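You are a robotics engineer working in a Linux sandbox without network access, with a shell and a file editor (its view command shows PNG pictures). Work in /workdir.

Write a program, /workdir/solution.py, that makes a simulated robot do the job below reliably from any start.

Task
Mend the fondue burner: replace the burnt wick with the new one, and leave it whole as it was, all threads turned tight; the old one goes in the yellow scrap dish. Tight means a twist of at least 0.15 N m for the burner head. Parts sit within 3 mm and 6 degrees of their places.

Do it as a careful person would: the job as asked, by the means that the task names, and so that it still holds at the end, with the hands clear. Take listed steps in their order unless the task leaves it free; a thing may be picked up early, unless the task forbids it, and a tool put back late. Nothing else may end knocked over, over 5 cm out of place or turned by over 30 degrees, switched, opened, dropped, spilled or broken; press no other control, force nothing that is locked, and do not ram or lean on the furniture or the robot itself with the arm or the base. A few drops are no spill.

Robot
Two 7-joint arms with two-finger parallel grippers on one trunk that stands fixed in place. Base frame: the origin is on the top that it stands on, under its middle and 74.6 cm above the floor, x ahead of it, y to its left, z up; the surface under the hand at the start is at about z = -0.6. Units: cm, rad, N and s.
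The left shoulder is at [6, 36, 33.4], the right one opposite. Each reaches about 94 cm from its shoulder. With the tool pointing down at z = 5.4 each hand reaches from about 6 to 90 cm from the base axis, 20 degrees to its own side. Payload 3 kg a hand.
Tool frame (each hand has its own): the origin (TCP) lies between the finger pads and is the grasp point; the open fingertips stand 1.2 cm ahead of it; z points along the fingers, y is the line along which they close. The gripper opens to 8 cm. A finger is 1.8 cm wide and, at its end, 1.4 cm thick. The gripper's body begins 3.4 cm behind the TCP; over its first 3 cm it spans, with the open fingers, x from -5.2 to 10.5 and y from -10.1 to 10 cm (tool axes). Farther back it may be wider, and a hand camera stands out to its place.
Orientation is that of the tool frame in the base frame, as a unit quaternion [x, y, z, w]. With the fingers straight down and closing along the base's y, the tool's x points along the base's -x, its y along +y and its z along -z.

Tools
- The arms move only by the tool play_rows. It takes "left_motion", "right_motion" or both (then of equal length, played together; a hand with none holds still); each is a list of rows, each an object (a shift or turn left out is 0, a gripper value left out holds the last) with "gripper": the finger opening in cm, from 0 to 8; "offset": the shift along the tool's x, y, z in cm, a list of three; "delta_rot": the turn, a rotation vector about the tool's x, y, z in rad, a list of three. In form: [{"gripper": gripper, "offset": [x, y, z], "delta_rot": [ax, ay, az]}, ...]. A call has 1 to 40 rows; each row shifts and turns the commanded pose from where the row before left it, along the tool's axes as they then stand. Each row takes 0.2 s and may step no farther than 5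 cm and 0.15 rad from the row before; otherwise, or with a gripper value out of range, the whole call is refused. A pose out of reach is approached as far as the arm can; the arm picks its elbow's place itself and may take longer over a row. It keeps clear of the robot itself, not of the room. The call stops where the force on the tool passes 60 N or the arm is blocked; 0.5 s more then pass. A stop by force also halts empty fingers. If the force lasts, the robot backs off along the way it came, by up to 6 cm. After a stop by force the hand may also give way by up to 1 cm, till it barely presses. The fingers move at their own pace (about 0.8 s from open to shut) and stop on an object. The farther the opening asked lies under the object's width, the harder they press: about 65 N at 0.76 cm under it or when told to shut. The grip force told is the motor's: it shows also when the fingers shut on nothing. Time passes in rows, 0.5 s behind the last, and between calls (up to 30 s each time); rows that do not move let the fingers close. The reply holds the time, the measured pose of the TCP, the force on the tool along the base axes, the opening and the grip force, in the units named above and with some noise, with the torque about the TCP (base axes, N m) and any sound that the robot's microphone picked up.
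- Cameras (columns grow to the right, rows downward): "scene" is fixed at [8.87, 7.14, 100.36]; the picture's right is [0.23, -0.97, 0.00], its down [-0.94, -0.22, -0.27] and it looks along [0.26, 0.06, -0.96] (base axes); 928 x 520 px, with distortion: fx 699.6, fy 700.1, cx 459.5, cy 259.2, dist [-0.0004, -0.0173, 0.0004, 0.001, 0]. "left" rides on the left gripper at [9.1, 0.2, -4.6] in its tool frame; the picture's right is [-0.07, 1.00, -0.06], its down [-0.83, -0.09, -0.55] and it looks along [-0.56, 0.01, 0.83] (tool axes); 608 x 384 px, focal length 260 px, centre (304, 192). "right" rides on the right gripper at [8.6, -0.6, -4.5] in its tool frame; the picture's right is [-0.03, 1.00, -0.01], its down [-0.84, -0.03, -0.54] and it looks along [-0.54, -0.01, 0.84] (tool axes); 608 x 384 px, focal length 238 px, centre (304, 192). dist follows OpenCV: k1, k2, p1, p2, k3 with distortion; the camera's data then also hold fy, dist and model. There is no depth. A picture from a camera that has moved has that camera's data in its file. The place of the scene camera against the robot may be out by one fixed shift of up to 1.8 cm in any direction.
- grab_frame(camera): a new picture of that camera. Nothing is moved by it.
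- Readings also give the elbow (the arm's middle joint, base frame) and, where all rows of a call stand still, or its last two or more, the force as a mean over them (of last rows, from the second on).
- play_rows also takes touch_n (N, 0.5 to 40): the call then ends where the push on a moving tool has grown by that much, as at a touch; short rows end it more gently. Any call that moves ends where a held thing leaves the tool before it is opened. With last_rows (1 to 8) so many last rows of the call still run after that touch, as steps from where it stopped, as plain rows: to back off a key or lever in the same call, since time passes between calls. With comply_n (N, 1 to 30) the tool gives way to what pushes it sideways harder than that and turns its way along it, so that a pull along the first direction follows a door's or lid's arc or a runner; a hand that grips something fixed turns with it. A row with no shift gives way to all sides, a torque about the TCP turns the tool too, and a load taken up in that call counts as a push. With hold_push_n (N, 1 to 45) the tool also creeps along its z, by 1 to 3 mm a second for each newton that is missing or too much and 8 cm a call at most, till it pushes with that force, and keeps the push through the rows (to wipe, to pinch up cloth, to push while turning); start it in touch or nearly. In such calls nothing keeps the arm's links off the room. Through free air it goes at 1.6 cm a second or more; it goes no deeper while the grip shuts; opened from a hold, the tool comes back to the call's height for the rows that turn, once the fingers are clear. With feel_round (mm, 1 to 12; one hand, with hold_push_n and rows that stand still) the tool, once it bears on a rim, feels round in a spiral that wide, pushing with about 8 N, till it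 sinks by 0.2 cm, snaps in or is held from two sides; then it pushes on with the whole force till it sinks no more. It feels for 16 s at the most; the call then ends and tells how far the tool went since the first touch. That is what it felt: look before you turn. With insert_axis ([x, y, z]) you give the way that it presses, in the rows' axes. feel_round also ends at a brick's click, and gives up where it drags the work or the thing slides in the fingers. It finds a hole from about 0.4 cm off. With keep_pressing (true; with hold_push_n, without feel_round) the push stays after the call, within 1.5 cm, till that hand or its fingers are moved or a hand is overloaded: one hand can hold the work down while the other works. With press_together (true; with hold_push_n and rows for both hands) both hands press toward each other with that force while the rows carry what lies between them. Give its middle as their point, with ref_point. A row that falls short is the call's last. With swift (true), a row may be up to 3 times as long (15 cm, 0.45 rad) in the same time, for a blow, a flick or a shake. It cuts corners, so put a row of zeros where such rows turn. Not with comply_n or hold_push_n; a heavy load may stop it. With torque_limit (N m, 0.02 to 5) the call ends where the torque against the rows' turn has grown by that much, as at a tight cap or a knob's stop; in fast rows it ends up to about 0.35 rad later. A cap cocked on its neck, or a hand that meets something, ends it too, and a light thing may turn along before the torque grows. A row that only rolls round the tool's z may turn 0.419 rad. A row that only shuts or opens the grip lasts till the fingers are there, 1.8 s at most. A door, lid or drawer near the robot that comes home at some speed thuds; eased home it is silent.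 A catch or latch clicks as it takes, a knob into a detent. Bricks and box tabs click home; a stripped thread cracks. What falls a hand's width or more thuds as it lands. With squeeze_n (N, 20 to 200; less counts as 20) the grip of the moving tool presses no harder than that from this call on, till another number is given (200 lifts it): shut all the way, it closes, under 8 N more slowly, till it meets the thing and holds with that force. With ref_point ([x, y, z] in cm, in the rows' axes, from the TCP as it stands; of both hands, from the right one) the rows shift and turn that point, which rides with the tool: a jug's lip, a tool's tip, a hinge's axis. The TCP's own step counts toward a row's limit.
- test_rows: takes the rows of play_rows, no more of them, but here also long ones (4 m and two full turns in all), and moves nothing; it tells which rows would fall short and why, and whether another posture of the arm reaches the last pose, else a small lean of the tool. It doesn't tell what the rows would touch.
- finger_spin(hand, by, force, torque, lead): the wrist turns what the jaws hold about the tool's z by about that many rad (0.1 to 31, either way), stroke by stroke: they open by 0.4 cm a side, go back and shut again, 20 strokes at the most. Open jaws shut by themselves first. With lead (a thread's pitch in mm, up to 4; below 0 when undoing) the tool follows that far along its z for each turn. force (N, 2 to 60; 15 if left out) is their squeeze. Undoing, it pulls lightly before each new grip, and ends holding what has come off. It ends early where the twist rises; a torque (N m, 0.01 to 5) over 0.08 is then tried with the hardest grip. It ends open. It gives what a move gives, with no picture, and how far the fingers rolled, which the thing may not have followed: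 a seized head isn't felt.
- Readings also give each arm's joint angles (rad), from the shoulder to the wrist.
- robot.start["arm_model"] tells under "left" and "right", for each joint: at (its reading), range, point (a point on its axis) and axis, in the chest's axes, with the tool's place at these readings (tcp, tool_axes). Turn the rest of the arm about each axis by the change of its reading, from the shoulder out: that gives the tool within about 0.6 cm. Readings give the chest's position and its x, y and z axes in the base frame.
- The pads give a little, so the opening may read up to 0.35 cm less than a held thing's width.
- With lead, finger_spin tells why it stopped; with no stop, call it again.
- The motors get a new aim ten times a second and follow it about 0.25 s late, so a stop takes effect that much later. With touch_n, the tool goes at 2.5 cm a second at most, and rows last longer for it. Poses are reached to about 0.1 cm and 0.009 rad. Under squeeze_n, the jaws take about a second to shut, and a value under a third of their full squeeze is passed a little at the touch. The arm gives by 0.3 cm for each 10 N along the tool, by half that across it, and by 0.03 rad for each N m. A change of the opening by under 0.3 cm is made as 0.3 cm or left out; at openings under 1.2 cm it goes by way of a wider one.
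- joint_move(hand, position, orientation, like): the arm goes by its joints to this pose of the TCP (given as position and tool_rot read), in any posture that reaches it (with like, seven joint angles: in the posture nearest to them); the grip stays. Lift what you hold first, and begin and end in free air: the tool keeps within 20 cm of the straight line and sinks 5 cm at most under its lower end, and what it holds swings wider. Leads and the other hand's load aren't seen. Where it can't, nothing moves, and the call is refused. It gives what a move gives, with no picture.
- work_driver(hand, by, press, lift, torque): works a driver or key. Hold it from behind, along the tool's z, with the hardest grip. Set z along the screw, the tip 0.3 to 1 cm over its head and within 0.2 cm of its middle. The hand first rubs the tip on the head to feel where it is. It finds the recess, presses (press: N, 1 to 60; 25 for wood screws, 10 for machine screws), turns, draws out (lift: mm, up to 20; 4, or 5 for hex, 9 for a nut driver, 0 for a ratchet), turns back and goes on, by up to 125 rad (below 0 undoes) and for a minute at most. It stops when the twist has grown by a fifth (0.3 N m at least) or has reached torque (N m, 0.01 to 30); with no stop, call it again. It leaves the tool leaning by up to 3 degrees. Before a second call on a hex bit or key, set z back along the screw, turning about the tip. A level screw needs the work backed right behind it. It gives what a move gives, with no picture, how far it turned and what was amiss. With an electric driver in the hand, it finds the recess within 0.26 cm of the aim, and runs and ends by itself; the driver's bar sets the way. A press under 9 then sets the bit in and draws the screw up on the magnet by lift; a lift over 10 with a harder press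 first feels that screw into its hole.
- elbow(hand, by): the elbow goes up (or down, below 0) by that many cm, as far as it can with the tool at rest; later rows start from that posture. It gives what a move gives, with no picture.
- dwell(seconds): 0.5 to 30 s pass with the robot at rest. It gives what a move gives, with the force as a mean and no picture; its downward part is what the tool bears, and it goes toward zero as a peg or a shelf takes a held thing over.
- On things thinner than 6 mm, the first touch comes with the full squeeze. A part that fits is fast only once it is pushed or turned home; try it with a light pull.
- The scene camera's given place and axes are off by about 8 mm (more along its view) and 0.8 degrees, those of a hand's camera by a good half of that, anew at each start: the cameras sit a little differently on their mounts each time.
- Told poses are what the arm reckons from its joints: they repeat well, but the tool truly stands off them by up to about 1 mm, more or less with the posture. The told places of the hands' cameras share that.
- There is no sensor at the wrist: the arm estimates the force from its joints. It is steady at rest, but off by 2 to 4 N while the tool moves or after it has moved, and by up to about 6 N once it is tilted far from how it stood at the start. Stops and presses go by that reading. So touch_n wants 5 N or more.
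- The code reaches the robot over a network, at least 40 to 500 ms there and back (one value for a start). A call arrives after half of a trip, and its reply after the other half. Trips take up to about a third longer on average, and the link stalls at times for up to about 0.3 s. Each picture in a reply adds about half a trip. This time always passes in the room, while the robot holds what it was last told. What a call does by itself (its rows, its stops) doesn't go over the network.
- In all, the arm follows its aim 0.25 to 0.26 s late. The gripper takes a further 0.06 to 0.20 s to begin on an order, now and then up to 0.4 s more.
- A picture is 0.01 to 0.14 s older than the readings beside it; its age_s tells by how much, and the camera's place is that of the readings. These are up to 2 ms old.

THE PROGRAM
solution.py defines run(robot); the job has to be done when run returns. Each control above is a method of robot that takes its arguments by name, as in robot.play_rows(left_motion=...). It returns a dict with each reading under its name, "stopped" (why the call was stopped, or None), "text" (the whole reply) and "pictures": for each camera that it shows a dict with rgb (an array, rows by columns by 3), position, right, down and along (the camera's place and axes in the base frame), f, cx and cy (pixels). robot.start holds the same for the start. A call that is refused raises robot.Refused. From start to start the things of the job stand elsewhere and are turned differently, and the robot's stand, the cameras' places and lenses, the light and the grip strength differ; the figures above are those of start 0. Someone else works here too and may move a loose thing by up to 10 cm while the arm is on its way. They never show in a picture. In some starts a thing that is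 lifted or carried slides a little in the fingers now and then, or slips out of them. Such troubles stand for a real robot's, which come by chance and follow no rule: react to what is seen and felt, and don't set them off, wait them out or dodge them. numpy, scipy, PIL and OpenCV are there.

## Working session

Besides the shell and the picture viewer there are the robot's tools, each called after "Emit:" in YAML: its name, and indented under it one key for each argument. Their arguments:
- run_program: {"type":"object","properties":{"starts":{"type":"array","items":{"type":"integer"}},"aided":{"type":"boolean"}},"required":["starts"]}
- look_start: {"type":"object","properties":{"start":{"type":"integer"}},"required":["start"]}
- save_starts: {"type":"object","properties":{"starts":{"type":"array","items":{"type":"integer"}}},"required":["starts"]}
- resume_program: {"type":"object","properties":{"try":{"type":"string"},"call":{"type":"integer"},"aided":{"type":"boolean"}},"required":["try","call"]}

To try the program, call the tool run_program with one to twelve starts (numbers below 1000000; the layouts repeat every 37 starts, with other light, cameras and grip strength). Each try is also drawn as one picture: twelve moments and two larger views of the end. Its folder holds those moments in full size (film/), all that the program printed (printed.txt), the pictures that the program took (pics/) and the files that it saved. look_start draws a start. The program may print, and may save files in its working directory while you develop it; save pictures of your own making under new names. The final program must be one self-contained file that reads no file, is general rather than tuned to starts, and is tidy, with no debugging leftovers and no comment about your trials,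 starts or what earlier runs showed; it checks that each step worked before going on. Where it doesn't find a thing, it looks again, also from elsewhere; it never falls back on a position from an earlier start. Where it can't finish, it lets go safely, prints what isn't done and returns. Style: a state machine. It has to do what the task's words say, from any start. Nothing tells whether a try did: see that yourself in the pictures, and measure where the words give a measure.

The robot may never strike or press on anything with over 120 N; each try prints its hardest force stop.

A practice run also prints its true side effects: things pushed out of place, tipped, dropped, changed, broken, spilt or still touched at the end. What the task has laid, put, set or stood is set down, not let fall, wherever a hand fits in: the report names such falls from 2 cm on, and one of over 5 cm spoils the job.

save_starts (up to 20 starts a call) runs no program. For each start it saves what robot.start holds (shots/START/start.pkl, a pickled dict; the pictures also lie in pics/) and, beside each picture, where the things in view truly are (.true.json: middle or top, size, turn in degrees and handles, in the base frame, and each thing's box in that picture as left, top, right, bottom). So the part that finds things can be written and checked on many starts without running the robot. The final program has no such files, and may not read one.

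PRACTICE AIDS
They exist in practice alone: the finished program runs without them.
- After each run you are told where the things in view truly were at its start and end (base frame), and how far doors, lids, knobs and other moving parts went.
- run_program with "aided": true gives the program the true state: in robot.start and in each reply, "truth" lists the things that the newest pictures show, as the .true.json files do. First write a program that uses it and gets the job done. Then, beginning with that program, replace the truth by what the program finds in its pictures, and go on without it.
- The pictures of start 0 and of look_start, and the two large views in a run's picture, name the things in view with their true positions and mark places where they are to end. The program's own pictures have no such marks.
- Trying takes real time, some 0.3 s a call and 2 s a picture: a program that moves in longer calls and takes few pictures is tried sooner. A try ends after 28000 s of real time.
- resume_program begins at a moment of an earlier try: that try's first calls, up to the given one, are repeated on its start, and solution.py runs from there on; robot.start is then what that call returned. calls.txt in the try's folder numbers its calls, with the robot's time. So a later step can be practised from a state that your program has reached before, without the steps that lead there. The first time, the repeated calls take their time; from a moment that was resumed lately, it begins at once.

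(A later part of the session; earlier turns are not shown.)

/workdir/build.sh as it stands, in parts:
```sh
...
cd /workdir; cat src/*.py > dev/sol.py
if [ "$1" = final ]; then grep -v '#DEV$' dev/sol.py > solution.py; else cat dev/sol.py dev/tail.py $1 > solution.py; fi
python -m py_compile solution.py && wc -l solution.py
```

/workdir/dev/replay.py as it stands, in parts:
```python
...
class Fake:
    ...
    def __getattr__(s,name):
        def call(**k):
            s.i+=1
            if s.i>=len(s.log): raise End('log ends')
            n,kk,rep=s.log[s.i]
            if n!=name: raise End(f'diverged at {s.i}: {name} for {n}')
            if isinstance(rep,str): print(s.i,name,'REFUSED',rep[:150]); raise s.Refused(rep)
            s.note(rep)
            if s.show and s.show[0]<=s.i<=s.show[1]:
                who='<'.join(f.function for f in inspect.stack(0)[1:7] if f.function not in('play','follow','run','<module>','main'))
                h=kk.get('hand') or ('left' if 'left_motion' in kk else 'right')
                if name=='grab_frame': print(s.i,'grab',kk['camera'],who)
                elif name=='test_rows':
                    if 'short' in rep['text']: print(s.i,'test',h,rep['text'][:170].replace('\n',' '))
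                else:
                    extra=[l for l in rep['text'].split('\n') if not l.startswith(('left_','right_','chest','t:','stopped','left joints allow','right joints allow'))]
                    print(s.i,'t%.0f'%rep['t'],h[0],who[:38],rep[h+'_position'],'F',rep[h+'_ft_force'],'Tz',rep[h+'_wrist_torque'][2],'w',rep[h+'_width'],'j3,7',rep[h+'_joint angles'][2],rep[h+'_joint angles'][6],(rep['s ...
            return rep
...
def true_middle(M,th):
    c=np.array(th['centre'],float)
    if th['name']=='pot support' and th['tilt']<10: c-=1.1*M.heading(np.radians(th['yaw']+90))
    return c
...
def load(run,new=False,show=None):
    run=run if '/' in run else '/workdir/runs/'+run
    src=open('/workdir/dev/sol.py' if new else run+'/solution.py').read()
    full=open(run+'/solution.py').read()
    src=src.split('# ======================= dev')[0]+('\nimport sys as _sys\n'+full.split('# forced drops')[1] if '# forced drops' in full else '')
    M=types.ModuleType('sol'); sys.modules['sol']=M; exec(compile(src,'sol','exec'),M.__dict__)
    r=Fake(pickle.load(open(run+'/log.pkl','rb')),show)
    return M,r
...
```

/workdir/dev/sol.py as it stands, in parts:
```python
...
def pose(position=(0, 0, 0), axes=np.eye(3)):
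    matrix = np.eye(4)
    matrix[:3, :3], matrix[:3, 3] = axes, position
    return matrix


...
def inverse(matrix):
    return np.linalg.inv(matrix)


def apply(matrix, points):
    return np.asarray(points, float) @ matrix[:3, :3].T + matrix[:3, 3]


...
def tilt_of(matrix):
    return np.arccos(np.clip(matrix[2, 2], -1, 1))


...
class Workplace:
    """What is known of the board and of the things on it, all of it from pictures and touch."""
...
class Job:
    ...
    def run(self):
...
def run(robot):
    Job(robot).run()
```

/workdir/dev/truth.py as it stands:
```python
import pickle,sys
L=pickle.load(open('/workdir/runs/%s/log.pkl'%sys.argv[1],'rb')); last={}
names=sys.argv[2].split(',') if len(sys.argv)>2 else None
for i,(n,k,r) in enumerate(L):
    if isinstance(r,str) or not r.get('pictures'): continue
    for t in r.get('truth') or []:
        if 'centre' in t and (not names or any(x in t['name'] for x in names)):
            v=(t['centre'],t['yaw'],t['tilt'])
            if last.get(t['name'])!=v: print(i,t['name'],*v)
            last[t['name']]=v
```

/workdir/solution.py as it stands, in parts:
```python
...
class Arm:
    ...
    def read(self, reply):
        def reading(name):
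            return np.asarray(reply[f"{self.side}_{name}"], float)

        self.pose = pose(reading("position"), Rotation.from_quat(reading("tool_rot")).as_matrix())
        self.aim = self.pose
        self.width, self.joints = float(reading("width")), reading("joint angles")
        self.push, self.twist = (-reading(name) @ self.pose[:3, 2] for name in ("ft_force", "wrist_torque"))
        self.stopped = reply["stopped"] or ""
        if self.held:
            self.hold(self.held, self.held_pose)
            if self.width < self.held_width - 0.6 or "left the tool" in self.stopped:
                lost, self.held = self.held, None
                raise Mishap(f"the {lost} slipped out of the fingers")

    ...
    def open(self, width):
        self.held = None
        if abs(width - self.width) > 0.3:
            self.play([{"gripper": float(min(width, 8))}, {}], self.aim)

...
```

Emit:
resume_program:
  try: "033_start101"
  call: 145
  aided: true

```text
start 101: the program ran to its end; ended at 454 s after 127 calls; force stops 0; side effects: fb head is still touched; picture: runs/035_start101/film.png
truly, at the start (base frame, cm): new wick middle [27.6, 23.2, 1.9], turned 130.0 degrees; snuffer middle [32.8, -0.9, 7.2], turned -104.0 degrees; pot support middle [33.9, -1.2, 9.5], turned -104.0 degrees; burner head middle [32.8, -0.9, 4.8], turned -104.0 degrees; yellow scrap dish top [42.3, 19.8, 0.8], turned -99.0 degrees; fondue burner leaflet middle [60.9, 1.7, 12.5], turned -103.0 degrees; scrap dish middle [42.3, 19.8, 1.5], turned 81.0 degrees; burner stand middle [32.8, -0.9, 5.2], turned -104.0 degrees
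truly, at the end (base frame, cm): snuffer middle [21.5, -9.5, 1.8], turned -120.0 degrees; pot support middle [30.4, -25.2, 1.0], turned -170.0 degrees; burner head middle [32.8, -1.3, 8.2], turned 157.0 degrees; burnt wick middle [32.9, -1.4, 3.8], turned -99.0 degrees; yellow scrap dish top [42.3, 19.7, 0.8], turned -99.0 degrees; burner stand middle [32.8, -1.3, 5.2], turned -99.0 degrees; green work board middle [32.8, -1.0, -0.1], turned -104.0 degrees; scrap dish middle [42.3, 19.7, 1.5], turned 81.0 degrees; fondue burner leaflet middle [60.9, 1.7, 12.5], turned -103.0 degrees
7.19/30/0.15/-100/-80 7.14/22/0.08/-100/-39 7.18/23/0.06/-100/7 7.20/19/0.02/-99/53 
7.30/29/0.12/-99/53 7.30/28/0.00/-99/99 7.34/25/0.16/-99/145 7.36/22/0.04/-99/-168 
7.44/25/0.04/-99/-168 7.47/24/0.09/-99/-123 7.48/23/0.07/-99/-77 7.52/21/0.04/-99/-31 
7.51/29/0.22/-99/-31 7.50/24/0.04/-99/13 7.53/20/0.17/-99/59 7.55/21/0.19/-99/104 
7.65/25/0.19/-99/104 7.67/23/0.14/-99/150 7.67/19/0.15/-99/-165 7.66/17/0.08/-99/-119 
7.68/25/0.12/-99/-118 7.62/19/0.05/-99/-77 7.62/18/0.01/-99/-32 7.62/16/0.09/-99/14 
7.69/25/0.10/-99/15 7.69/20/0.07/-99/60 7.69/17/0.13/-99/106 7.68/17/0.14/-99/152 
10.59/-1/0.11/-99/157
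```

```bash
cd /workdir && python dev/replay.py 031_start7 -c 178,206 -m 178,206 2>&1 | cut -c1-230 | head -50; python dev/truth.py 031_start7 | awk '$1<215' | cut -c1-100
```

```text
178 t290 l _dropping_follow<move<travel<set_down [24.55, -16.72, 7.91] F [0.1, 0.9, 2.7] Tz -0.2 w 2.42 j3,7 0.394 -1.309  
179 t292 l _dropping_follow<feel_to<set_down<put_ [24.54, -16.69, 5.55] F [-0.3, 0.4, 1.0] Tz -0.15 w 2.42 j3,7 0.365 -1.283  
180 t294 l _dropping_follow<feel_to<set_down<put_ [24.61, -16.71, 4.9] F [-0.2, 0.2, 2.7] Tz -0.11 w 2.42 j3,7 0.358 -1.276 row 10 (left hand): TOUCH 
181 t295 l open<let_go<set_down<put_aside<remove_ [24.61, -16.71, 4.89] F [-0.2, 0.0, 2.6] Tz -0.15 w 3.43 j3,7 0.358 -1.276  
182 t297 l _dropping_follow<move<let_go<set_down [24.54, -16.67, 8.85] F [0.4, -0.4, -0.5] Tz -0.29 w 3.43 j3,7 0.414 -1.314  
184 t300 l _dropping_follow<move<travel<withdraw [27.34, -11.52, 11.3] F [-0.5, -0.2, 1.2] Tz -0.11 w 3.43 j3,7 0.456 -1.442 row 8 (left hand): the force on the tool passed its limit at 67 N (the readings are from after the stop);
   >>> 184 Trying to put the burnt wick in the scrap dish: the left hand did not get to where it was sent: stopped in row 8 (left hand): the force on the tool passed its limit at 67 N (the readings are from after the stop); the co
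185 t302 l _dropping_follow<move<back_away<safely [27.28, -11.52, 15.3] F [0.9, 1.1, -1.6] Tz -0.24 w 3.43 j3,7 0.51 -1.503  ['stops so far: 1, the hardest at 67 N']
186 t304 l _dropping_follow<move<fly_to<withdraw [27.29, -11.54, 44.0] F [0.8, -0.8, 1.5] Tz -0.3 w 3.43 j3,7 0.531 -1.705  ['stops so far: 1, the hardest at 67 N']
187 t310 l _dropping_follow<move<fly_to<withdraw [38.51, 55.8, 43.99] F [1.2, -0.3, 1.8] Tz -0.13 w 3.43 j3,7 -0.168 -0.716  ['stops so far: 1, the hardest at 67 N']
188 t311 r _dropping_follow<move<fly_to<use [38.41, -55.87, 43.97] F [1.3, 0.9, -2.4] Tz -0.09 w 8.01 j3,7 -0.129 -0.731  ['stops so far: 1, the hardest at 67 N']
189 t316 r _dropping_follow<move<fly_to<use [29.61, -3.05, 43.89] F [1.3, -0.4, -1.4] Tz 0.02 w 8.01 j3,7 0.471 -1.028  ['stops so far: 1, the hardest at 67 N']
191 t320 r _dropping_follow<move<travel<look_at [29.55, 16.12, 16.6] F [0.3, 0.6, -2.5] Tz 0.18 w 8.01 j3,7 0.667 -0.363  ['stops so far: 1, the hardest at 67 N']
192 grab right look<look<look_at<find<scrap_wick
   192 match scrap dish 1 merit 1.29 edge 0.68 like [0.87] err [-0.13 -0.29  0.32] tilt 0/0 yaw 0.4
   192 match scrap dish 1 merit 1.28 edge 0.69 like [0.87] err [-0.15 -0.1  -0.09] tilt 0/0 yaw 0.4
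   192 match scrap dish 1 merit 1.29 edge 0.69 like [0.87] err [-0.16 -0.1  -0.09] tilt 0/0 yaw 0.4
   192 match scrap dish 1 merit 1.27 edge 0.68 like [0.87] err [-0.15 -0.1  -0.09] tilt 0/0 yaw 0.4
   192 match scrap dish 1 merit 1.31 edge 0.68 like [0.87] err [-0.16 -0.09 -0.09] tilt 0/0 yaw 0.5
   192 match scrap dish 1 merit 1.10 edge 0.61 like [0.68] err [-0.14  0.05 -0.1 ] tilt 0/0 yaw 3.8
   192 match scrap dish 1 merit 0.00 edge 0.41 like [0.28] err [-0.08  0.04 -0.17] tilt 0/0 yaw 15.2
   192 match scrap dish 1 merit 0.00 edge 0.36 like [0.36] err [ 0.62  0.34 -0.14] tilt 0/0 yaw 7.4
   192 match scrap dish 1 merit 0.00 edge 0.24 like [0.26] err [-0.98  0.56 -0.18] tilt 0/0 yaw -39.5
194 t325 r _dropping_follow<move<travel<look_at [29.6, -3.06, 20.06] F [1.9, 0.7, -1.2] Tz 0.07 w 8.01 j3,7 0.702 -0.991  ['stops so far: 1, the hardest at 67 N']
195 grab right look<look<look_at<find<grasp<pick_up
   195 match burner stand 1 merit 1.54 edge 0.92 like [0.94] err [-0.01 -0.04 -0.05] tilt 0/0 yaw 0.5
196 t327 r open<grasp<pick_up<scrap_wick [29.6, -3.05, 20.06] F [1.9, 0.8, -1.1] Tz 0.06 w 4.8 j3,7 0.702 -0.991  ['stops so far: 1, the hardest at 67 N']
198 t330 r _dropping_follow<move<travel<grasp [29.61, -3.16, 9.42] F [0.6, 0.5, -2.1] Tz 0.25 w 4.8 j3,7 0.648 -0.878  ['stops so far: 1, the hardest at 67 N']
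199 grab right look<look<grasp<pick_up<scrap_wick
   199 match burner stand 2 merit 1.45 edge 0.82 like [0.94 0.87] err [-0.01 -0.01 -0.13] tilt 0/0 yaw 0.4
201 t333 r _dropping_follow<move<travel<grasp [29.61, -3.16, 9.35] F [0.9, 1.1, -1.3] Tz 0.2 w 4.8 j3,7 0.661 -0.869  ['stops so far: 1, the hardest at 67 N']
202 t335 r _dropping_follow<feel_to<close_on<gras [29.58, -3.16, 6.57] F [1.3, 0.3, -1.2] Tz 0.25 w 4.8 j3,7 0.524 -0.723  ['stops so far: 1, the hardest at 67 N']
203 t338 r _dropping_follow<feel_to<close_on<gras [29.56, -3.16, 5.37] F [1.0, 1.1, -1.1] Tz 0.26 w 4.8 j3,7 0.464 -0.67  ['stops so far: 1, the hardest at 67 N']
204 t341 r shut<close_on<grasp<pick_up<scrap_wick [29.56, -3.16, 5.36] F [0.9, 1.2, -1.1] Tz 0.27 w 3.3 j3,7 0.464 -0.67  ['stops so far: 1, the hardest at 67 N']
205 t343 r _dropping_follow<lift<pick_up<scrap_wi [29.59, -3.24, 8.61] F [0.2, 0.7, -0.2] Tz 0.03 w 3.3 j3,7 0.63 -0.826  ['stops so far: 1, the hardest at 67 N']
   >>> 207 DROP burnt wick [30. 14. 12.] 556
   >>> 208 Trying to put the burnt wick in the scrap dish: the burnt wick slipped out of the fingers.
   >>> 258 DROP new wick [28.  2. 14.] 556
   >>> 259 Trying to put the new wick in: the new wick slipped out of the fingers.
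   >>> 270 Trying to put the new wick in: the new wick is no longer where it was.
   >>> 283 Trying to put the new wick in: the new wick is no longer where it was.
   >>> 353 Trying to put the new wick in: there is no room for the right hand there.
   >>> 403 Trying to put the new wick in: there is no room for the right hand there.
   >>> 453 Trying to put the new wick in: there is no room for the right hand there.
   >>> 503 Trying to put the new wick in: there is no room for the right hand there.
   >>> 553 Trying to put the new wick in: there is no room for the right hand there.
   >>> 555 Not done: put the new wick in; screw the burner head on; tighten the burner head; put the snuffer back; put the pot support back; look the work over; take the hands away.
0 new wick [18.1, 15.9, 2.0] -154.0 0
0 snuffer [29.6, -3.1, 7.4] -95.0 0
0 pot support [30.7, -3.2, 9.7] -95.0 0
0 burner head [29.6, -3.1, 4.9] -95.0 0
0 fondue burner leaflet [58.0, 1.0, 12.7] -97.0 0
0 scrap dish [29.8, 16.4, 1.7] 115.0 0
0 burner stand [29.6, -3.1, 5.4] -95.0 0
0 green work board [29.6, -3.1, 0.0] -95.0 0
62 pot support [32.9, -26.3, 4.3] -90.0 0
73 pot support [33.0, -26.4, 1.2] -90.0 0
87 snuffer [18.8, -12.2, 5.0] -71.0 0
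98 snuffer [18.9, -12.3, 1.9] -70.0 0
98 burnt wick [29.6, -3.1, 3.9] -95.0 0
122 burner head [29.6, -3.1, 5.0] -55.0 0
171 burner head [29.5, -3.1, 8.7] -179.0 0
175 burner head [24.5, -16.7, 5.5] 153.0 0
192 burner head [24.6, -16.8, 2.5] 153.0 0
212 burnt wick [30.0, 13.9, 2.4] -91.0 0
```

```bash
cd /workdir && python - <<'E'
import pickle,glob,numpy as np
tot=0
for f in sorted(glob.glob('/workdir/runs/0*/log.pkl')):
    d=f.split('/')[-2]
    if 'forced drops' in open(f.replace('log.pkl','solution.py')).read(): continue
    try: L=pickle.load(open(f,'rb'))
    except Exception: continue
    if len(L)>150: tot+=1
    for i,e in enumerate(L):
        if len(e)!=3: continue
        n,k,r=e
        if isinstance(r,dict) and r.get('stopped') and 'left the tool' in r['stopped']:
            h='left' if 'left_motion' in k or k.get('hand')=='left' else 'right'
            j=i-1
            while h+'_width' not in L[j][2]: j-=1
            print(d,i,h,r[h+'_position'],'from',L[j][2][h+'_position'],'w',L[j][2][h+'_width'],r['stopped'][:22], [l for l in r['text'].split('\n') if 'thud' in l or 'sound' in l])
print(tot)
E
```

```text
014_start20 243 right [38.79, -17.9, 15.35] from [35.34, -3.58, 6.91] w 1.32 stopped in row 13 (rig []
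017_start4 195 right [30.52, 12.84, 14.75] from [29.07, 1.79, 8.57] w 3.44 stopped in row 9 (righ ['heard: thud']
024_start4 55 left [27.89, -0.47, 13.6] from [27.88, -0.48, 10.43] w 0.91 stopped in row 8 (left []
030_start21 167 left [35.48, -3.82, 9.49] from [35.5, -3.77, 8.01] w 2.64 stopped in row 4 (left []
033_start101 59 left [31.0, -2.8, 12.04] from [31.01, -2.79, 10.24] w 0.91 stopped in row 5 (left []
32
```

```bash
cd /workdir && sed -i "s/if f.function not in('play','follow',/if f.function not in('_dropping_follow','play','follow',/; s/'left joints allow','right joints allow'))/'left joints allow','right joints allow','stops so far'))/" dev/replay.py && python dev/replay.py 031_start1 -c 203,241 -m 214,241 2>&1 | grep -v ">>> 22[0-9].*no room" | cut -c1-200 | sed 's/j3,7 [-0-9.]* [-0-9.]*//' | head -60; python dev/truth.py 031_start1 wick,dish | cut -c1-100
```

```text
   >>> 202 DROP burnt wick [28.  4. 15.] 241
203 t362 l move<travel<put_in_dish<scrap_wick [27.88, 3.92, 15.11] F [0.5, 0.8, 2.3] Tz -0.05 w 4.66   ['heard: thud']
   >>> 203 Trying to put the burnt wick in the scrap dish: the burnt wick slipped out of the fingers.
204 t364 l move<back_away<safely [27.87, 3.95, 19.21] F [2.2, -0.6, 0.5] Tz -0.09 w 4.66   
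206 t368 l move<travel<look_at [42.18, 19.6, 16.44] F [-0.6, -0.5, 2.1] Tz 0.07 w 4.66   
207 grab left look<look<look_at<find<scrap_wick
209 t374 l move<travel<look_at [27.8, 3.96, 18.09] F [2.4, 0.6, 2.0] Tz -0.03 w 4.66   
210 grab left look<look<look_at<find<grasp<pick_up
212 t378 l move<travel<look_at [47.22, 5.69, 16.1] F [0.6, 2.1, 1.1] Tz 0.05 w 4.66   
213 grab left look<look<look_at<find<grasp<pick_up
215 t383 l move<travel<grasp [47.72, 6.12, 5.98] F [1.7, -0.2, 3.1] Tz -0.03 w 4.66   
216 grab left look<look<grasp<pick_up<scrap_wick
   216 match burnt wick 2 merit 1.13 edge 0.64 like [0.48 0.71] err [ 0.31 -0.44 -0.36] tilt 23/90
   216 match burnt wick 2 merit 1.11 edge 0.63 like [0.52 0.66] err [ 0.26 -0.39 -0.13] tilt 30/90
   216 match burnt wick 2 merit 1.14 edge 0.67 like [0.5  0.66] err [ 0.27 -0.4  -0.15] tilt 30/90
   216 match burnt wick 2 merit 1.12 edge 0.60 like [0.48 0.73] err [ 0.31 -0.43 -0.33] tilt 25/90
   216 match burnt wick 2 merit 0.00 edge 0.48 like [0.32 0.64] err [ 0.3  -0.44 -0.57] tilt 0/90
   216 match burnt wick 2 merit 0.00 edge 0.49 like [0.32 0.64] err [ 0.3  -0.44 -0.57] tilt 0/90
   216 match burnt wick 2 merit 0.00 edge 0.49 like [0.33 0.64] err [ 0.3  -0.44 -0.56] tilt 0/90
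   216 match burnt wick 2 merit 0.00 edge 0.38 like [0.3  0.43] err [ 0.26 -0.63 -0.21] tilt 69/90
   216 match burnt wick 2 merit 0.94 edge 0.62 like [0.16 0.65] err [ 0.29 -0.42 -0.48] tilt 69/90
   216 match burnt wick 2 merit 0.96 edge 0.61 like [0.17 0.67] err [ 0.28 -0.41 -0.46] tilt 69/90
   216 match burnt wick 2 merit 0.00 edge 0.30 like [0.32 0.53] err [ 0.28 -0.04  0.09] tilt 81/90
   216 match burnt wick 2 merit 1.20 edge 0.86 like [0.35 0.73] err [0.05 0.03 0.08] tilt 90/90
   216 match burnt wick 2 merit 0.00 edge 0.40 like [0.42 0.61] err [ 0.42  0.08 -0.1 ] tilt 69/90
   216 match burnt wick 2 merit 0.91 edge 0.55 like [0.37 0.68] err [ 0.4  -0.47 -0.3 ] tilt 91/90
   216 match burnt wick 2 merit 0.00 edge 0.41 like [0.53 0.65] err [ 0.35 -0.45 -0.35] tilt 69/90
   216 match burnt wick 2 merit 0.92 edge 0.55 like [0.38 0.72] err [ 0.12 -0.06 -0.08] tilt 69/90
   216 match burnt wick 2 merit 1.08 edge 0.71 like [0.34 0.75] err [0.05 0.08 0.11] tilt 88/90
218 t388 l move<travel<grasp [46.58, 6.18, 5.29] F [0.7, 0.8, 4.1] Tz -0.04 w 4.66   
219 t390 l feel_to<close_on<grasp [46.97, 5.98, 2.52] F [1.1, 0.9, 2.7] Tz -0.07 w 4.66   
220 t393 l feel_to<close_on<grasp [47.12, 5.81, 1.35] F [-0.5, 0.9, 1.5] Tz 0.05 w 4.66   
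221 t395 l shut<close_on<grasp<pick_up<scrap_wick [47.12, 5.81, 1.34] F [-0.6, 0.9, 1.5] Tz 0.05 w 2.99   
222 t398 l lift<pick_up<scrap_wick [46.65, 6.14, 5.31] F [0.2, -0.2, 0.4] Tz -0.17 w 2.95   
223 t400 l move<back_away<safely [46.65, 6.19, 9.28] F [0.2, -0.2, 0.8] Tz -0.1 w 2.95   
224 t402 l move<back_away<safely [46.63, 6.21, 13.29] F [1.0, 0.2, 1.5] Tz -0.18 w 2.95   
225 t404 l move<back_away<safely [46.65, 6.24, 17.3] F [2.5, 2.0, -1.1] Tz -0.32 w 2.95   
226 t406 l move<back_away<safely [46.62, 6.25, 21.31] F [1.4, 0.4, 1.3] Tz -0.18 w 2.89   
228 t413 l move<travel<set_down [35.91, 9.99, 5.97] F [0.3, 0.6, 1.1] Tz -0.03 w 2.9   
229 grab left look<look<set_down<put_aside<safely<give_up
   229 hold burnt wick edge 0.28 was err [-0.71  0.57  1.76] tilt 63/117 now err [-1.01  0.5   1.97] tilt 63/117
231 t416 l move<travel<set_down [36.24, 10.0, 5.74] F [1.5, 0.3, 1.0] Tz -0.06 w 2.9   
232 t418 l feel_to<set_down<put_aside [36.24, 10.01, 4.57] F [-2.0, 1.1, 2.8] Tz 0.04 w 2.89  row 6 (left hand): TOUCH 
233 t419 l feel_to<set_down<put_aside [36.24, 10.0, 4.57] F [-0.8, 0.7, 1.0] Tz 0.02 w 2.89  row 4 (left hand): TOUCH 
   >>> 233 While getting clear: the burnt wick did not come down on the spot.
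234 t421 l feel_to<put_straight_down<safely [36.23, 10.01, 4.57] F [-0.3, 0.5, 1.2] Tz -0.08 w 2.89  row 2 (left hand): TOUCH 
235 t422 l feel_to<put_straight_down<safely [36.22, 10.0, 4.57] F [-0.8, 0.2, 0.4] Tz -0.11 w 2.89  row 3 (left hand): TOUCH 
236 t423 l open<let_go<put_straight_down<safely<g [36.22, 10.0, 4.56] F [-0.8, 0.3, 0.7] Tz -0.1 w 3.89   
237 t425 l move<let_go<put_straight_down [35.48, 10.95, 8.41] F [0.5, -0.8, -2.0] Tz -0.13 w 3.89   
238 t430 l move<fly_to<withdraw [35.37, 11.02, 43.99] F [2.4, 1.0, 0.4] Tz -0.24 w 3.89   
239 t436 l straighten<fly_to<withdraw<withdraw<sa [35.38, 10.99, 44.01] F [2.1, 0.9, 0.5] Tz -0.09 w 3.89   
240 t440 l move<fly_to<withdraw [38.36, 55.81, 43.93] F [2.2, -1.0, 4.0] Tz -0.09 w 3.89   
   >>> 240 Not done: put the burnt wick in the scrap dish; put the new wick in; screw the burner head on; tighten the burner head; put the snuffer back; put the pot support back; look the work over; t
0 new wick [25.1, 23.3, 1.6] 99.0 0
0 scrap dish [42.1, 19.3, 1.2] 40.0 0
96 burnt wick [25.8, 2.7, 3.6] -125.0 0
119 new wick [25.1, 23.2, 1.6] 99.0 0
119 burnt wick [25.8, 2.6, 3.6] -125.0 0
175 burnt wick [25.8, 2.7, 3.6] -124.0 0
207 burnt wick [47.1, 5.8, 0.8] -37.0 90
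229 burnt wick [36.8, 9.3, 3.8] -112.0 117
```

```bash
cd /workdir && python dev/replay.py 031_start7 -c 258,300 2>&1 | cut -c1-260 | sed 's/j3,7 [-0-9.]* [-0-9.]*//' | sed -n 4,36p; python dev/truth.py 031_start7 "new wick" | cut -c1-100; python dev/replay.py 031_start7 -c 300,556 2>&1 | grep test | cut -d' ' -f2- | sed 's/[0-9.]\+/N/g' | sort | uniq -c | sort -rn | head -5
```

```text
258 t415 r move<travel<lower_onto_seat [27.79, 2.21, 13.91] F [2.0, 0.8, -2.0] Tz 0.05 w 3.3   
   >>> 258 DROP new wick [28.  2. 14.] 556
259 t417 r move<travel<lower_onto_seat<fit<fit_wi [27.77, 2.24, 13.92] F [1.3, 0.7, -1.0] Tz -0.06 w 4.51   
   >>> 259 Trying to put the new wick in: the new wick slipped out of the fingers.
260 t419 r move<back_away<safely [27.73, 2.27, 18.01] F [1.0, 1.6, -1.3] Tz -0.03 w 4.51   
262 t421 r move<travel<look_at [27.73, 2.2, 18.38] F [1.2, 0.7, -2.0] Tz 0.01 w 4.51   
263 grab right look<look<look_at<find<grasp<pick_up
264 grab scene scene_view<wide_views<places_to_try<find<grasp<pick_up
266 t424 r move<travel<look_at [32.05, -4.58, 18.44] F [1.1, 0.7, -1.8] Tz 0.04 w 4.51   
267 grab right look<look<look_at<find<grasp<pick_up
269 t429 r move<travel<grasp [29.61, -3.04, 8.5] F [1.0, 0.3, -1.3] Tz 0.22 w 4.51   
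270 grab right look<look<grasp<pick_up<pick_up_upright<fit
   >>> 270 Trying to put the new wick in: the new wick is no longer where it was.
271 t433 r move<back_away<safely [29.61, -3.08, 12.45] F [0.2, 0.6, -1.7] Tz 0.08 w 4.51   
272 t436 r move<fly_to<withdraw [29.55, -3.04, 44.02] F [-0.5, -0.5, -1.6] Tz 0.04 w 4.51   
273 t441 r move<fly_to<withdraw [38.25, -55.93, 44.05] F [2.1, 0.7, -1.7] Tz 0.09 w 4.51   
274 t442 l move<fly_to<use [38.54, 55.79, 43.99] F [0.2, 0.4, 1.3] Tz -0.13 w 3.43   
275 t447 l move<fly_to<use [29.28, -3.13, 44.13] F [0.8, 0.1, 1.2] Tz -0.22 w 3.43   
276 t448 l move<fly_to<use [29.69, -3.09, 44.01] F [-1.4, -0.1, 0.4] Tz -0.24 w 3.43   
278 t451 l move<travel<look_at [30.16, -4.01, 18.35] F [0.4, 1.5, 1.2] Tz -0.15 w 3.43   
279 grab left look<look<look_at<find<grasp<pick_up
280 t454 l open<grasp<pick_up<pick_up_upright<fit [30.16, -4.01, 18.37] F [0.5, 1.4, 1.3] Tz -0.15 w 5.43   
282 t460 l move<travel<grasp [29.27, -2.58, 7.52] F [0.0, -0.6, 1.7] Tz -0.12 w 5.43   
283 grab left look<look<grasp<pick_up<pick_up_upright<fit
   >>> 283 Trying to put the new wick in: the new wick is no longer where it was.
284 t464 l move<back_away<safely [29.3, -2.5, 11.42] F [0.2, -0.5, -0.1] Tz -0.35 w 5.43   
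286 t469 l move<travel<look_at [29.61, -3.14, 18.41] F [-0.2, 0.4, 0.3] Tz -0.19 w 5.43   
287 grab left look<look<look_at<find<grasp<pick_up
288 grab scene scene_view<wide_views<places_to_try<find<grasp<pick_up
290 t473 l move<travel<look_at [27.14, -7.46, 18.38] F [1.3, 1.5, 1.7] Tz -0.28 w 5.43   
291 grab left look<look<look_at<find<grasp<pick_up
294 t476 l move<travel<look_at [18.61, -12.53, 17.4] F [0.9, -0.2, 1.6] Tz -0.21 w 5.43   
295 grab left look<look<look_at<find<grasp<pick_up
0 new wick [18.1, 15.9, 2.0] -154.0 0
263 new wick [36.1, 20.3, 2.3] -58.0 90
    110 test right right hand would fall short: row N, N, N (row N: the arm would meet the other arm; short by N cm and N rad; no clear posture reaches the last pose from here)
     40 test right right hand would fall short: row N, N, N, N (row N: the arm would meet the other arm; short by N cm and N rad; no clear posture reaches the last pose from here)
     40 test right right hand would fall short: row N, N (row N: the arm would meet the other arm; short by N cm and N rad; no clear posture reaches the last pose from here)
     10 test right right hand would fall short: row N, N (row N: the arm would meet the other arm; short by N cm and N rad; no clear posture reaches the last pose from here; it does wit
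     10 test right right hand would fall short: row N (row N: the arm would meet the other arm; short by N cm and N rad; another posture of the arm reaches the last pose)
```

```bash
cd /workdir && python dev/replay.py 031_start7 -m 259,297 2>&1 | grep match | grep -v "merit 0.00" | cut -c1-130; cat > dev/pic.py <<'E'
import sys,pickle,cv2,numpy as np
L=pickle.load(open('/workdir/runs/%s/log.pkl'%sys.argv[1],'rb'))
ims=[cv2.resize(np.asarray(list(L[int(i)][2]['pictures'].values())[0]['rgb'])[...,::-1],(608,384)) for i in sys.argv[2].split(',')]
while len(ims)%2: ims.append(ims[0]*0)
cv2.imwrite('/workdir/pics/m.png',np.vstack([np.hstack(ims[i:i+2]) for i in range(0,len(ims),2)]))
E
python dev/pic.py 031_start7 263,264,267,295
```

```text
   267 match new wick 1 merit 1.02 edge 0.38 like [0.53] err [ -5.89 -24.34   0.72] tilt 0/90
   279 match new wick 1 merit 0.72 edge 0.57 like [0.31] err [ -6.51 -23.48   0.89] tilt 93/90
```

View /workdir/pics/m.png

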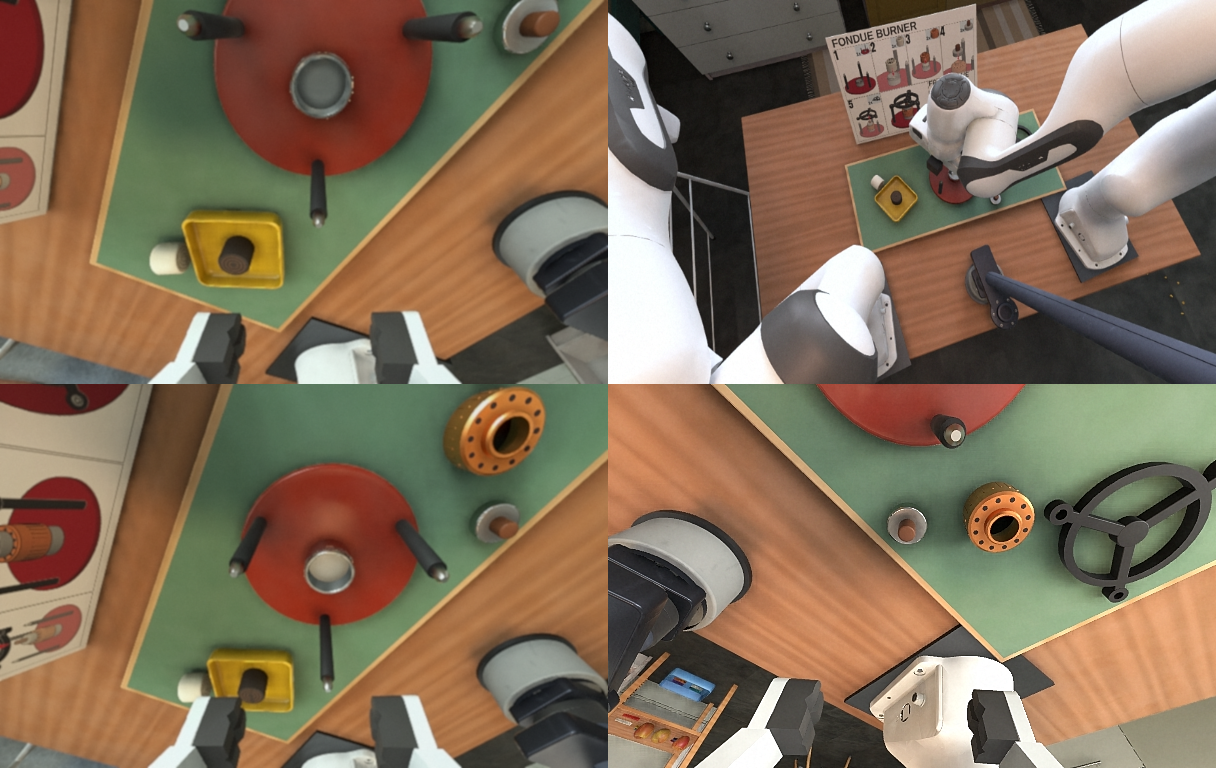

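```bash
cd /workdir && nproc && cat > dev/merits.py <<'E'
import sys,glob; sys.path.insert(0,'/workdir/dev')
import os; os.environ['OMP_NUM_THREADS']=os.environ['OPENBLAS_NUM_THREADS']='1'
from replay import *
from multiprocessing import Pool
def one(run):
    M,r=load(run); M.print=lambda *x:0; out=[]
    if not hasattr(M.Workplace,'accept'): return out
    oa=M.Workplace.accept
    def accept(s,name,matches):
        merit,b=max(matches,key=lambda e:e[0]); who=sys._getframe(1).f_code.co_name
        th=r.fresh.get(name) or r.truth.get(name)
        if th: out.append((run.split('/')[-1],r.i,who,name,merit,float(np.linalg.norm((b.middle-true_middle(M,th))[:2])),th['tilt'],np.degrees(M.tilt_of(b.pose))))
        return oa(s,name,matches)
    M.Workplace.accept=accept
    try: M.run(r)
    except End: pass
    return out
runs=[os.path.dirname(f) for p in sys.argv[1:] for f in sorted(glob.glob('/workdir/runs/%s*/log.pkl'%p))]
R=sum(Pool(4).map(one,runs),[])
for who in('spot','confirm'):
  for n in sorted({x[3] for x in R}):
    T=[x for x in R if x[2]==who and x[3]==n]
    up=sorted(x[4] for x in T if x[5]<0.9 and x[6]<10); tum=sorted(x[4] for x in T if x[5]<0.9 and x[6]>=10); bad=sorted(x[4] for x in T if x[5]>=0.9 and x[4])
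    print(who,n,len(up),'up',np.array(up[:6]),'med %.2f'%np.median(up or [0]),'tumbled',np.array(tum[:8]),'false',np.array(bad))
E
time python dev/merits.py 029 030 031 033
```

```text
2
Still running in the background as job /tmp/bash_jobs.1000/89cf605b9ed7 (pid 6739).
```

```bash
cat /tmp/bash_jobs.1000/89cf605b9ed7/stdout /tmp/bash_jobs.1000/89cf605b9ed7/stderr
```

```text
2
spot burner head 33 up [1.37 1.46 1.46 1.48 1.48 1.49] med 1.54 tumbled [1.36 1.39] false [0.99 1.05]
spot burner stand 317 up [1.34 1.34 1.35 1.36 1.36 1.37] med 1.52 tumbled [] false []
spot burnt wick 44 up [1.53 1.57 1.58 1.59 1.6  1.6 ] med 1.61 tumbled [1.12 1.44] false []
spot new wick 57 up [1.26 1.34 1.4  1.4  1.46 1.46] med 1.53 tumbled [1.23 1.26 1.27 1.27 1.29 1.31 1.31 1.32] false [0.72 1.02 1.29 1.31 1.31]
spot pot support 25 up [1.25 1.3  1.44 1.44 1.47 1.47] med 1.53 tumbled [] false [0.97 1.29]
spot scrap dish 113 up [1.17 1.18 1.21 1.26 1.27 1.27] med 1.37 tumbled [] false []
spot snuffer 22 up [1.18 1.37 1.38 1.38 1.39 1.39] med 1.43 tumbled [] false []
confirm burner head 51 up [1.42 1.44 1.44 1.44 1.45 1.46] med 1.54 tumbled [1.38] false []
confirm burner stand 235 up [0. 0. 0. 0. 0. 0.] med 1.52 tumbled [] false []
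confirm burnt wick 4 up [1.52 1.58 1.61 1.62] med 1.60 tumbled [1.2] false []
confirm new wick 47 up [1.14 1.31 1.32 1.32 1.33 1.38] med 1.49 tumbled [1.21 1.26 1.31 1.38 1.53 1.57] false [0.92]
confirm pot support 39 up [1.24 1.34 1.42 1.48 1.48 1.49] med 1.55 tumbled [] false []
confirm scrap dish 0 up [] med 0.00 tumbled [] false []
confirm snuffer 38 up [1.24 1.29 1.3  1.31 1.32 1.34] med 1.43 tumbled [] false []

real	12m12.800s
user	23m39.986s
sys	0m3.547s
```

```bash
cd /workdir && python dev/truth.py 031_start57 "new wick,dish" | cut -c1-100; python dev/replay.py 031_start57 -c 245,330 -m 245,330 > /tmp/o57.txt 2>&1; grep ">>>" /tmp/o57.txt | cut -c1-140; grep -v "merit 0.00\|>>>\|grab" /tmp/o57.txt | cut -c1-170 | sed 's/j3,7 [-0-9.]* [-0-9.]*//' | awk '/match/{m=$0; sub(/.*merit /,"",m); m+=0; if($1!=c){if(b)print b; c=$1; bm=0}; if(m>bm){bm=m;b=$0}; next} {if(b)print b; b=""; print}' | sed -n 1,40p
```

```text
0 new wick [61.2, -11.6, 1.2] -97.0 0
0 scrap dish [58.4, -32.1, 2.0] -22.0 0
224 scrap dish [58.6, -32.2, 2.0] -23.0 0
278 new wick [56.0, -23.5, 2.7] -61.0 90
328 scrap dish [58.5, -32.3, 2.0] -23.0 0
339 scrap dish [58.5, -32.4, 2.0] -23.0 0
350 scrap dish [58.8, -32.2, 2.0] -22.0 0
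   >>> 164 DROP burner head [ 30. -16.  17.] 361
   >>> 165 Trying to unscrew the burner head: the burner head slipped out of the fingers.
   >>> 219 DROP burnt wick [ 54. -27.  12.] 361
   >>> 220 Trying to put the burnt wick in the scrap dish: the burnt wick slipped out of the fingers.
   >>> 269 DROP new wick [ 41. -17.  16.] 361
   >>> 270 Trying to put the new wick in: the new wick slipped out of the fingers.
   >>> 282 Trying to put the new wick in: the new wick is no longer where it was.
   >>> 296 Trying to put the new wick in: the fingers did not get hold of the new wick.
   >>> 305 Trying to put the new wick in: the new wick is no longer where it was.
   >>> 324 Trying to put the new wick in: the fingers met something before they were round the new wick.
   >>> 335 Trying to put the new wick in: the fingers met something before they were round the new wick.
   >>> 346 Trying to put the new wick in: the fingers met something before they were round the new wick.
   >>> 357 Trying to put the new wick in: the fingers met something before they were round the new wick.
   >>> 360 Not done: put the new wick in; screw the burner head on; tighten the burner head; put the snuffer back; put the pot support back;
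   245 hold burnt wick edge 1.00 was err [ 0.1   0.08 -0.04] tilt 0/0 now err [ 0.09  0.05 -0.04] tilt 0/0
247 t423 r move<travel<set_down [58.51, -32.23, 7.75] F [1.1, 0.5, -0.2] Tz 0.1 w 3.35   
248 t424 r feel_to<set_down<put_in_dish [58.48, -32.24, 5.4] F [0.4, -0.2, -0.2] Tz 0.2 w 3.35   
249 t428 r feel_to<set_down<put_in_dish [58.58, -32.23, 4.43] F [0.6, -0.6, 1.5] Tz 0.05 w 3.35  row 13 (right hand): TOUCH 
250 t429 r open<let_go<set_down<put_in_dish<scrap [58.53, -32.22, 4.44] F [0.9, -0.9, 1.4] Tz -0.03 w 4.35   
251 t431 r move<let_go<set_down [59.61, -31.82, 8.26] F [1.5, 0.3, 0.0] Tz -0.12 w 4.35   
253 t434 r move<travel<look_at [58.6, -32.3, 18.37] F [0.5, -0.6, -0.2] Tz -0.14 w 4.35   
   254 match burnt wick 1 merit 1.60 edge 0.99 like [0.89] err [ 0.14 -0.   -0.21] tilt 0/0
256 t438 r move<travel<look_at [61.19, -11.86, 16.81] F [0.6, 0.4, 0.5] Tz 0.08 w 4.35   
   257 match new wick 1 merit 1.52 edge 0.98 like [0.77] err [-0.07 -0.    0.13] tilt 0/0
258 t440 r open<grasp<pick_up<pick_up_upright<fit [61.19, -11.88, 16.82] F [0.6, 0.3, 0.4] Tz 0.07 w 4.74   
260 t443 r move<travel<grasp [61.07, -11.62, 6.86] F [1.3, -1.1, -0.3] Tz -0.02 w 4.74   
   261 match new wick 2 merit 1.50 edge 0.97 like [0.74 0.77] err [-0.04 -0.    0.05] tilt 0/0
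263 t445 r move<travel<grasp [61.14, -11.59, 6.84] F [1.4, -0.1, -0.4] Tz -0.07 w 4.74   
264 t448 r feel_to<close_on<grasp [61.15, -11.6, 4.03] F [0.5, 0.8, 1.2] Tz 0.07 w 4.74   
265 t451 r feel_to<close_on<grasp [61.14, -11.62, 2.83] F [0.9, 0.1, 0.3] Tz 0.01 w 4.74   
266 t453 r shut<close_on<grasp<pick_up<pick_up_up [61.15, -11.62, 2.83] F [1.0, 0.1, 0.6] Tz 0.01 w 3.35   
267 t456 r lift<pick_up<pick_up_upright [61.11, -11.59, 6.83] F [0.5, 0.4, -0.9] Tz -0.25 w 3.35   
269 t459 r move<travel<lower_onto_seat [41.12, -16.59, 15.5] F [0.4, -0.4, 0.1] Tz -0.02 w 3.35   
270 t460 r move<travel<lower_onto_seat<fit<fit_wi [41.24, -16.58, 15.5] F [0.3, -0.3, 0.4] Tz -0.03 w 4.56   
271 t463 r move<back_away<safely [41.15, -16.55, 19.54] F [-0.2, -0.5, 0.8] Tz -0.28 w 4.56   
272 t465 r move<fly_to<withdraw [41.19, -16.6, 44.04] F [0.6, 0.4, 0.0] Tz 0.01 w 4.56   
273 t468 r move<fly_to<withdraw [38.42, -55.85, 44.02] F [0.5, 0.3, 0.4] Tz -0.18 w 4.56   
274 t469 l move<fly_to<use [38.36, 55.88, 43.89] F [2.0, -0.4, -2.6] Tz -0.06 w 5.85   
275 t477 l move<fly_to<use [38.83, -17.33, 43.97] F [1.3, -0.3, 0.3] Tz -0.03 w 5.85   
277 t481 l move<travel<look_at [41.07, -16.58, 18.94] F [0.1, -0.1, 0.0] Tz -0.02 w 5.85   
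   278 match new wick 1 merit 1.31 edge 0.72 like [0.6] err [-16.58   6.88   2.34] tilt 16/90
279 t483 l open<grasp<pick_up<pick_up_upright<fit [41.07, -16.58, 18.95] F [0.3, -0.1, 0.0] Tz -0.01 w 4.85   
281 t488 l move<travel<grasp [39.91, -15.31, 10.41] F [-0.8, 0.9, -0.5] Tz 0.15 w 4.85   
283 t492 l open<back_away<safely [39.91, -15.3, 10.42] F [-0.9, 0.8, -0.4] Tz 0.15 w 5.85   
284 t494 l move<back_away<safely [39.9, -15.3, 14.36] F [1.6, 0.3, -1.6] Tz -0.1 w 5.85   
286 t497 l move<travel<look_at [39.37, -16.59, 18.85] F [1.5, 0.0, 0.9] Tz -0.04 w 5.85   
   287 match new wick 1 merit 1.31 edge 0.91 like [0.58] err [-17.38   6.41   2.31] tilt 12/90
288 t499 l open<grasp<pick_up<pick_up_upright<fit [39.37, -16.59, 18.86] F [1.5, 0.0, 0.8] Tz -0.04 w 4.85   
290 t505 l move<travel<grasp [37.54, -16.55, 10.43] F [0.2, 0.1, 0.8] Tz 0.08 w 4.85   
   291 match new wick 2 merit 0.92 edge 0.57 like [0.67 0.21] err [-16.91   6.04   0.89] tilt 69/90
293 t513 l move<travel<grasp [38.66, -16.87, 7.91] F [0.9, -1.0, -0.5] Tz 0.1 w 4.85   
294 t515 l feel_to<close_on<grasp [38.93, -17.24, 5.2] F [-1.6, -0.3, 0.2] Tz 0.18 w 4.85   
295 t518 l feel_to<close_on<grasp [38.99, -17.32, 4.03] F [-0.1, 2.6, 1.5] Tz 0.07 w 4.85   
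296 t520 l shut<close_on<grasp<pick_up<pick_up_up [39.1, -17.24, 4.02] F [0.4, 6.7, 1.9] Tz -0.06 w 4.2   
```

```bash
cd /workdir && grep -v "merit 0.00\|>>>\|grab" /tmp/o57.txt | cut -c1-170 | sed 's/j3,7 [-0-9.]* [-0-9.]*//' | awk '/match/{m=$0; sub(/.*merit /,"",m); m+=0; if($1!=c){if(b)print b; c=$1; bm=0}; if(m>bm){bm=m;b=$0}; next} {if(b)print b; b=""; print}' | awk '$1>=312 && $1<=325'; python dev/pic.py 031_start57 278,287,316,320
```

```text
312 t553 r move<fly_to<use [38.45, -55.82, 44.0] F [0.3, 0.8, 0.3] Tz -0.05 w 4.56   
313 t556 r move<fly_to<use [39.14, -17.33, 43.99] F [1.2, -0.8, -0.8] Tz -0.11 w 4.56   
315 t560 r move<travel<look_at [56.21, -23.31, 17.95] F [0.0, 1.0, 2.2] Tz -0.08 w 4.56   
   316 match new wick 1 merit 1.31 edge 0.97 like [0.69] err [-0.03 -0.04  0.12] tilt 90/90
317 t563 r open<grasp<pick_up<pick_up_upright<fit [56.2, -23.31, 17.96] F [-0.2, 1.2, 2.0] Tz -0.07 w 5.36   
319 t567 r move<travel<grasp [58.33, -21.65, 5.95] F [1.0, 0.5, 1.9] Tz 0.28 w 5.36   
   320 match new wick 2 merit 1.38 edge 0.95 like [0.69 0.85] err [0.02 0.   0.08] tilt 90/90
322 t571 r move<travel<grasp [58.34, -21.67, 5.98] F [2.0, 0.1, 1.7] Tz 0.11 w 5.36   
323 t573 r feel_to<close_on<grasp [56.86, -22.83, 3.92] F [1.7, 1.7, 2.7] Tz 0.39 w 5.36   
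324 t575 r feel_to<close_on<grasp [56.67, -23.03, 3.81] F [2.1, 1.2, 3.9] Tz 0.31 w 5.36  row 8 (right hand): TOUCH 
325 t577 r move<back_away<safely [56.68, -23.0, 7.72] F [1.6, 1.0, 0.2] Tz 0.05 w 5.36   
```

View /workdir/pics/m.png

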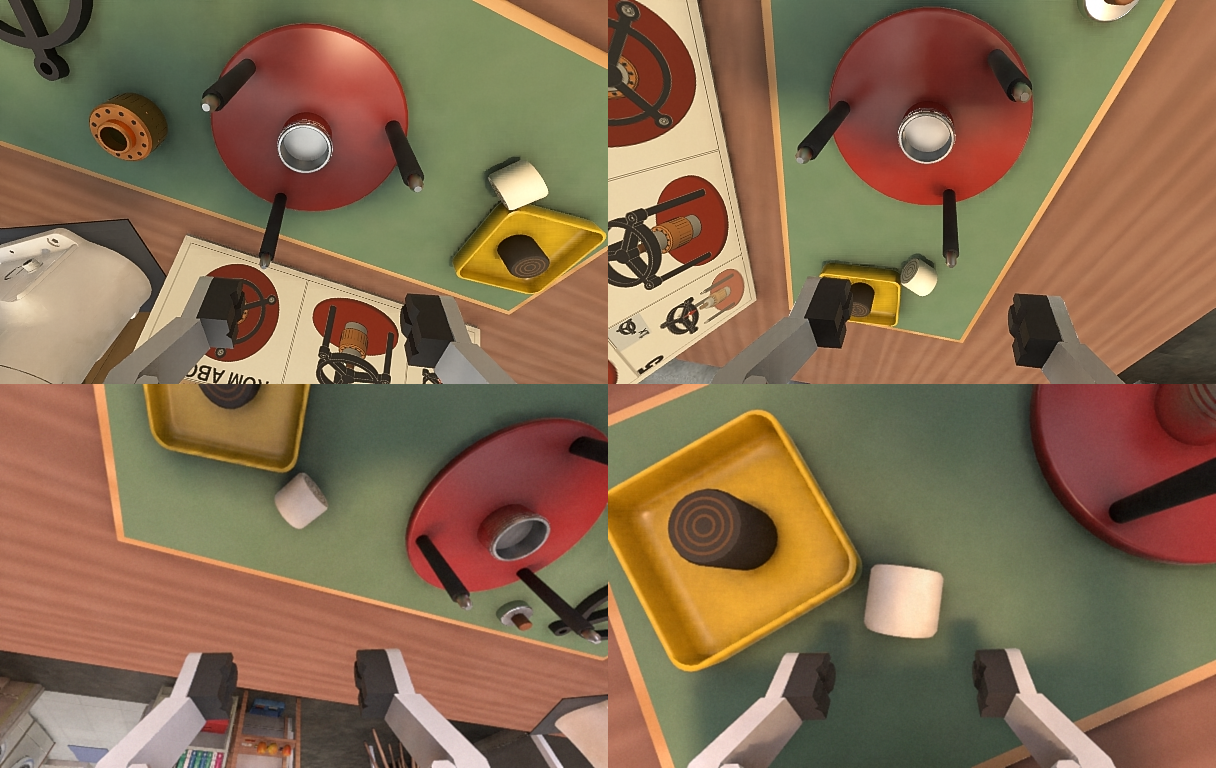

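```bash
cd /workdir && cat > /tmp/g.py <<'E'
import sys; sys.path.insert(0,'/workdir/dev')
import pickle,numpy as np, sol as M
from scipy.spatial.transform import Rotation as R
np.set_printoptions(suppress=True,precision=2,linewidth=200)
L=pickle.load(open('/workdir/runs/031_start57/log.pkl','rb'))
T={}
for i,(n,k,r) in enumerate(L):
    for t in (r.get('truth') or []) if r.get('pictures') else []: T[t['name']]=t
    if i in (324,335,346,357):
        P=M.pose(r['right_position'],R.from_quat(r['right_tool_rot']).as_matrix())
        print(i,P[:3,3],'z',P[:3,2],'x',P[:3,0],r['right_ft_force'],r['right_wrist_torque'],L[i-2][2]['right_wrist_torque'])
        for nme in ('burnt wick','new wick','scrap dish'):
            t=T[nme]; print('   ',nme,t['centre'],t['yaw'],t['size'],'in tool',M.apply(M.inverse(P),t['centre']))
E
python /tmp/g.py
```

```text
324 [ 56.67 -23.03   3.81] z [-0.54 -0.42 -0.73] x [-0.58 -0.44  0.68] [2.1, 1.2, 3.9] [-0.09, 0.04, 0.31] [-0.01, -0.02, 0.11]
    burnt wick [58.4, -32.2, 2.8] -5.0 [3.5, 3.5, 2.9] in tool [ 2.35 -8.32  3.66]
    new wick [56.0, -23.5, 2.7] -61.0 [3.5, 3.5, 2.9] in tool [-0.16  0.04  1.37]
    scrap dish [58.6, -32.2, 2.0] -23.0 [9.8, 9.8, 2.1] in tool [ 1.69 -8.44  4.13]
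335 [ 56.42 -23.19   4.  ] z [-0.34 -0.27 -0.9 ] x [ 0.71  0.55 -0.43] [1.4, 1.0, 2.3] [-0.21, 0.05, 0.13] [-0.17, -0.03, 0.2]
    burnt wick [58.3, -32.4, 2.8] -5.0 [3.5, 3.5, 2.9] in tool [-3.24  8.41  2.92]
    new wick [56.0, -23.5, 2.7] -61.0 [3.5, 3.5, 2.9] in tool [ 0.09 -0.02  1.4 ]
    scrap dish [58.5, -32.3, 2.0] -23.0 [9.8, 9.8, 2.1] in tool [-2.69  8.45  3.55]
346 [ 55.11 -24.29   4.58] z [ 0.39  0.4  -0.83] x [-0.58 -0.59 -0.56] [1.9, 0.9, 1.9] [0.15, 0.15, -0.07] [0.03, -0.03, -0.03]
    burnt wick [58.3, -32.4, 2.8] -4.0 [3.5, 3.5, 2.9] in tool [ 3.94 -7.96 -0.55]
    new wick [56.0, -23.5, 2.7] -61.0 [3.5, 3.5, 2.9] in tool [ 0.08 -0.09  2.22]
    scrap dish [58.5, -32.4, 2.0] -23.0 [9.8, 9.8, 2.1] in tool [ 4.27 -8.1   0.19]
357 [ 56.69 -23.08   3.75] z [-0.54 -0.42 -0.73] x [-0.58 -0.44  0.68] [1.9, 0.6, 3.0] [-0.21, 0.05, 0.2] [-0.31, -0.04, 0.2]
    burnt wick [58.6, -32.3, 2.8] -4.0 [3.5, 3.5, 2.9] in tool [ 2.31 -8.47  3.54]
    new wick [56.0, -23.5, 2.7] -61.0 [3.5, 3.5, 2.9] in tool [-0.13  0.09  1.31]
    scrap dish [58.8, -32.2, 2.0] -22.0 [9.8, 9.8, 2.1] in tool [ 1.6  -8.51  3.97]
```

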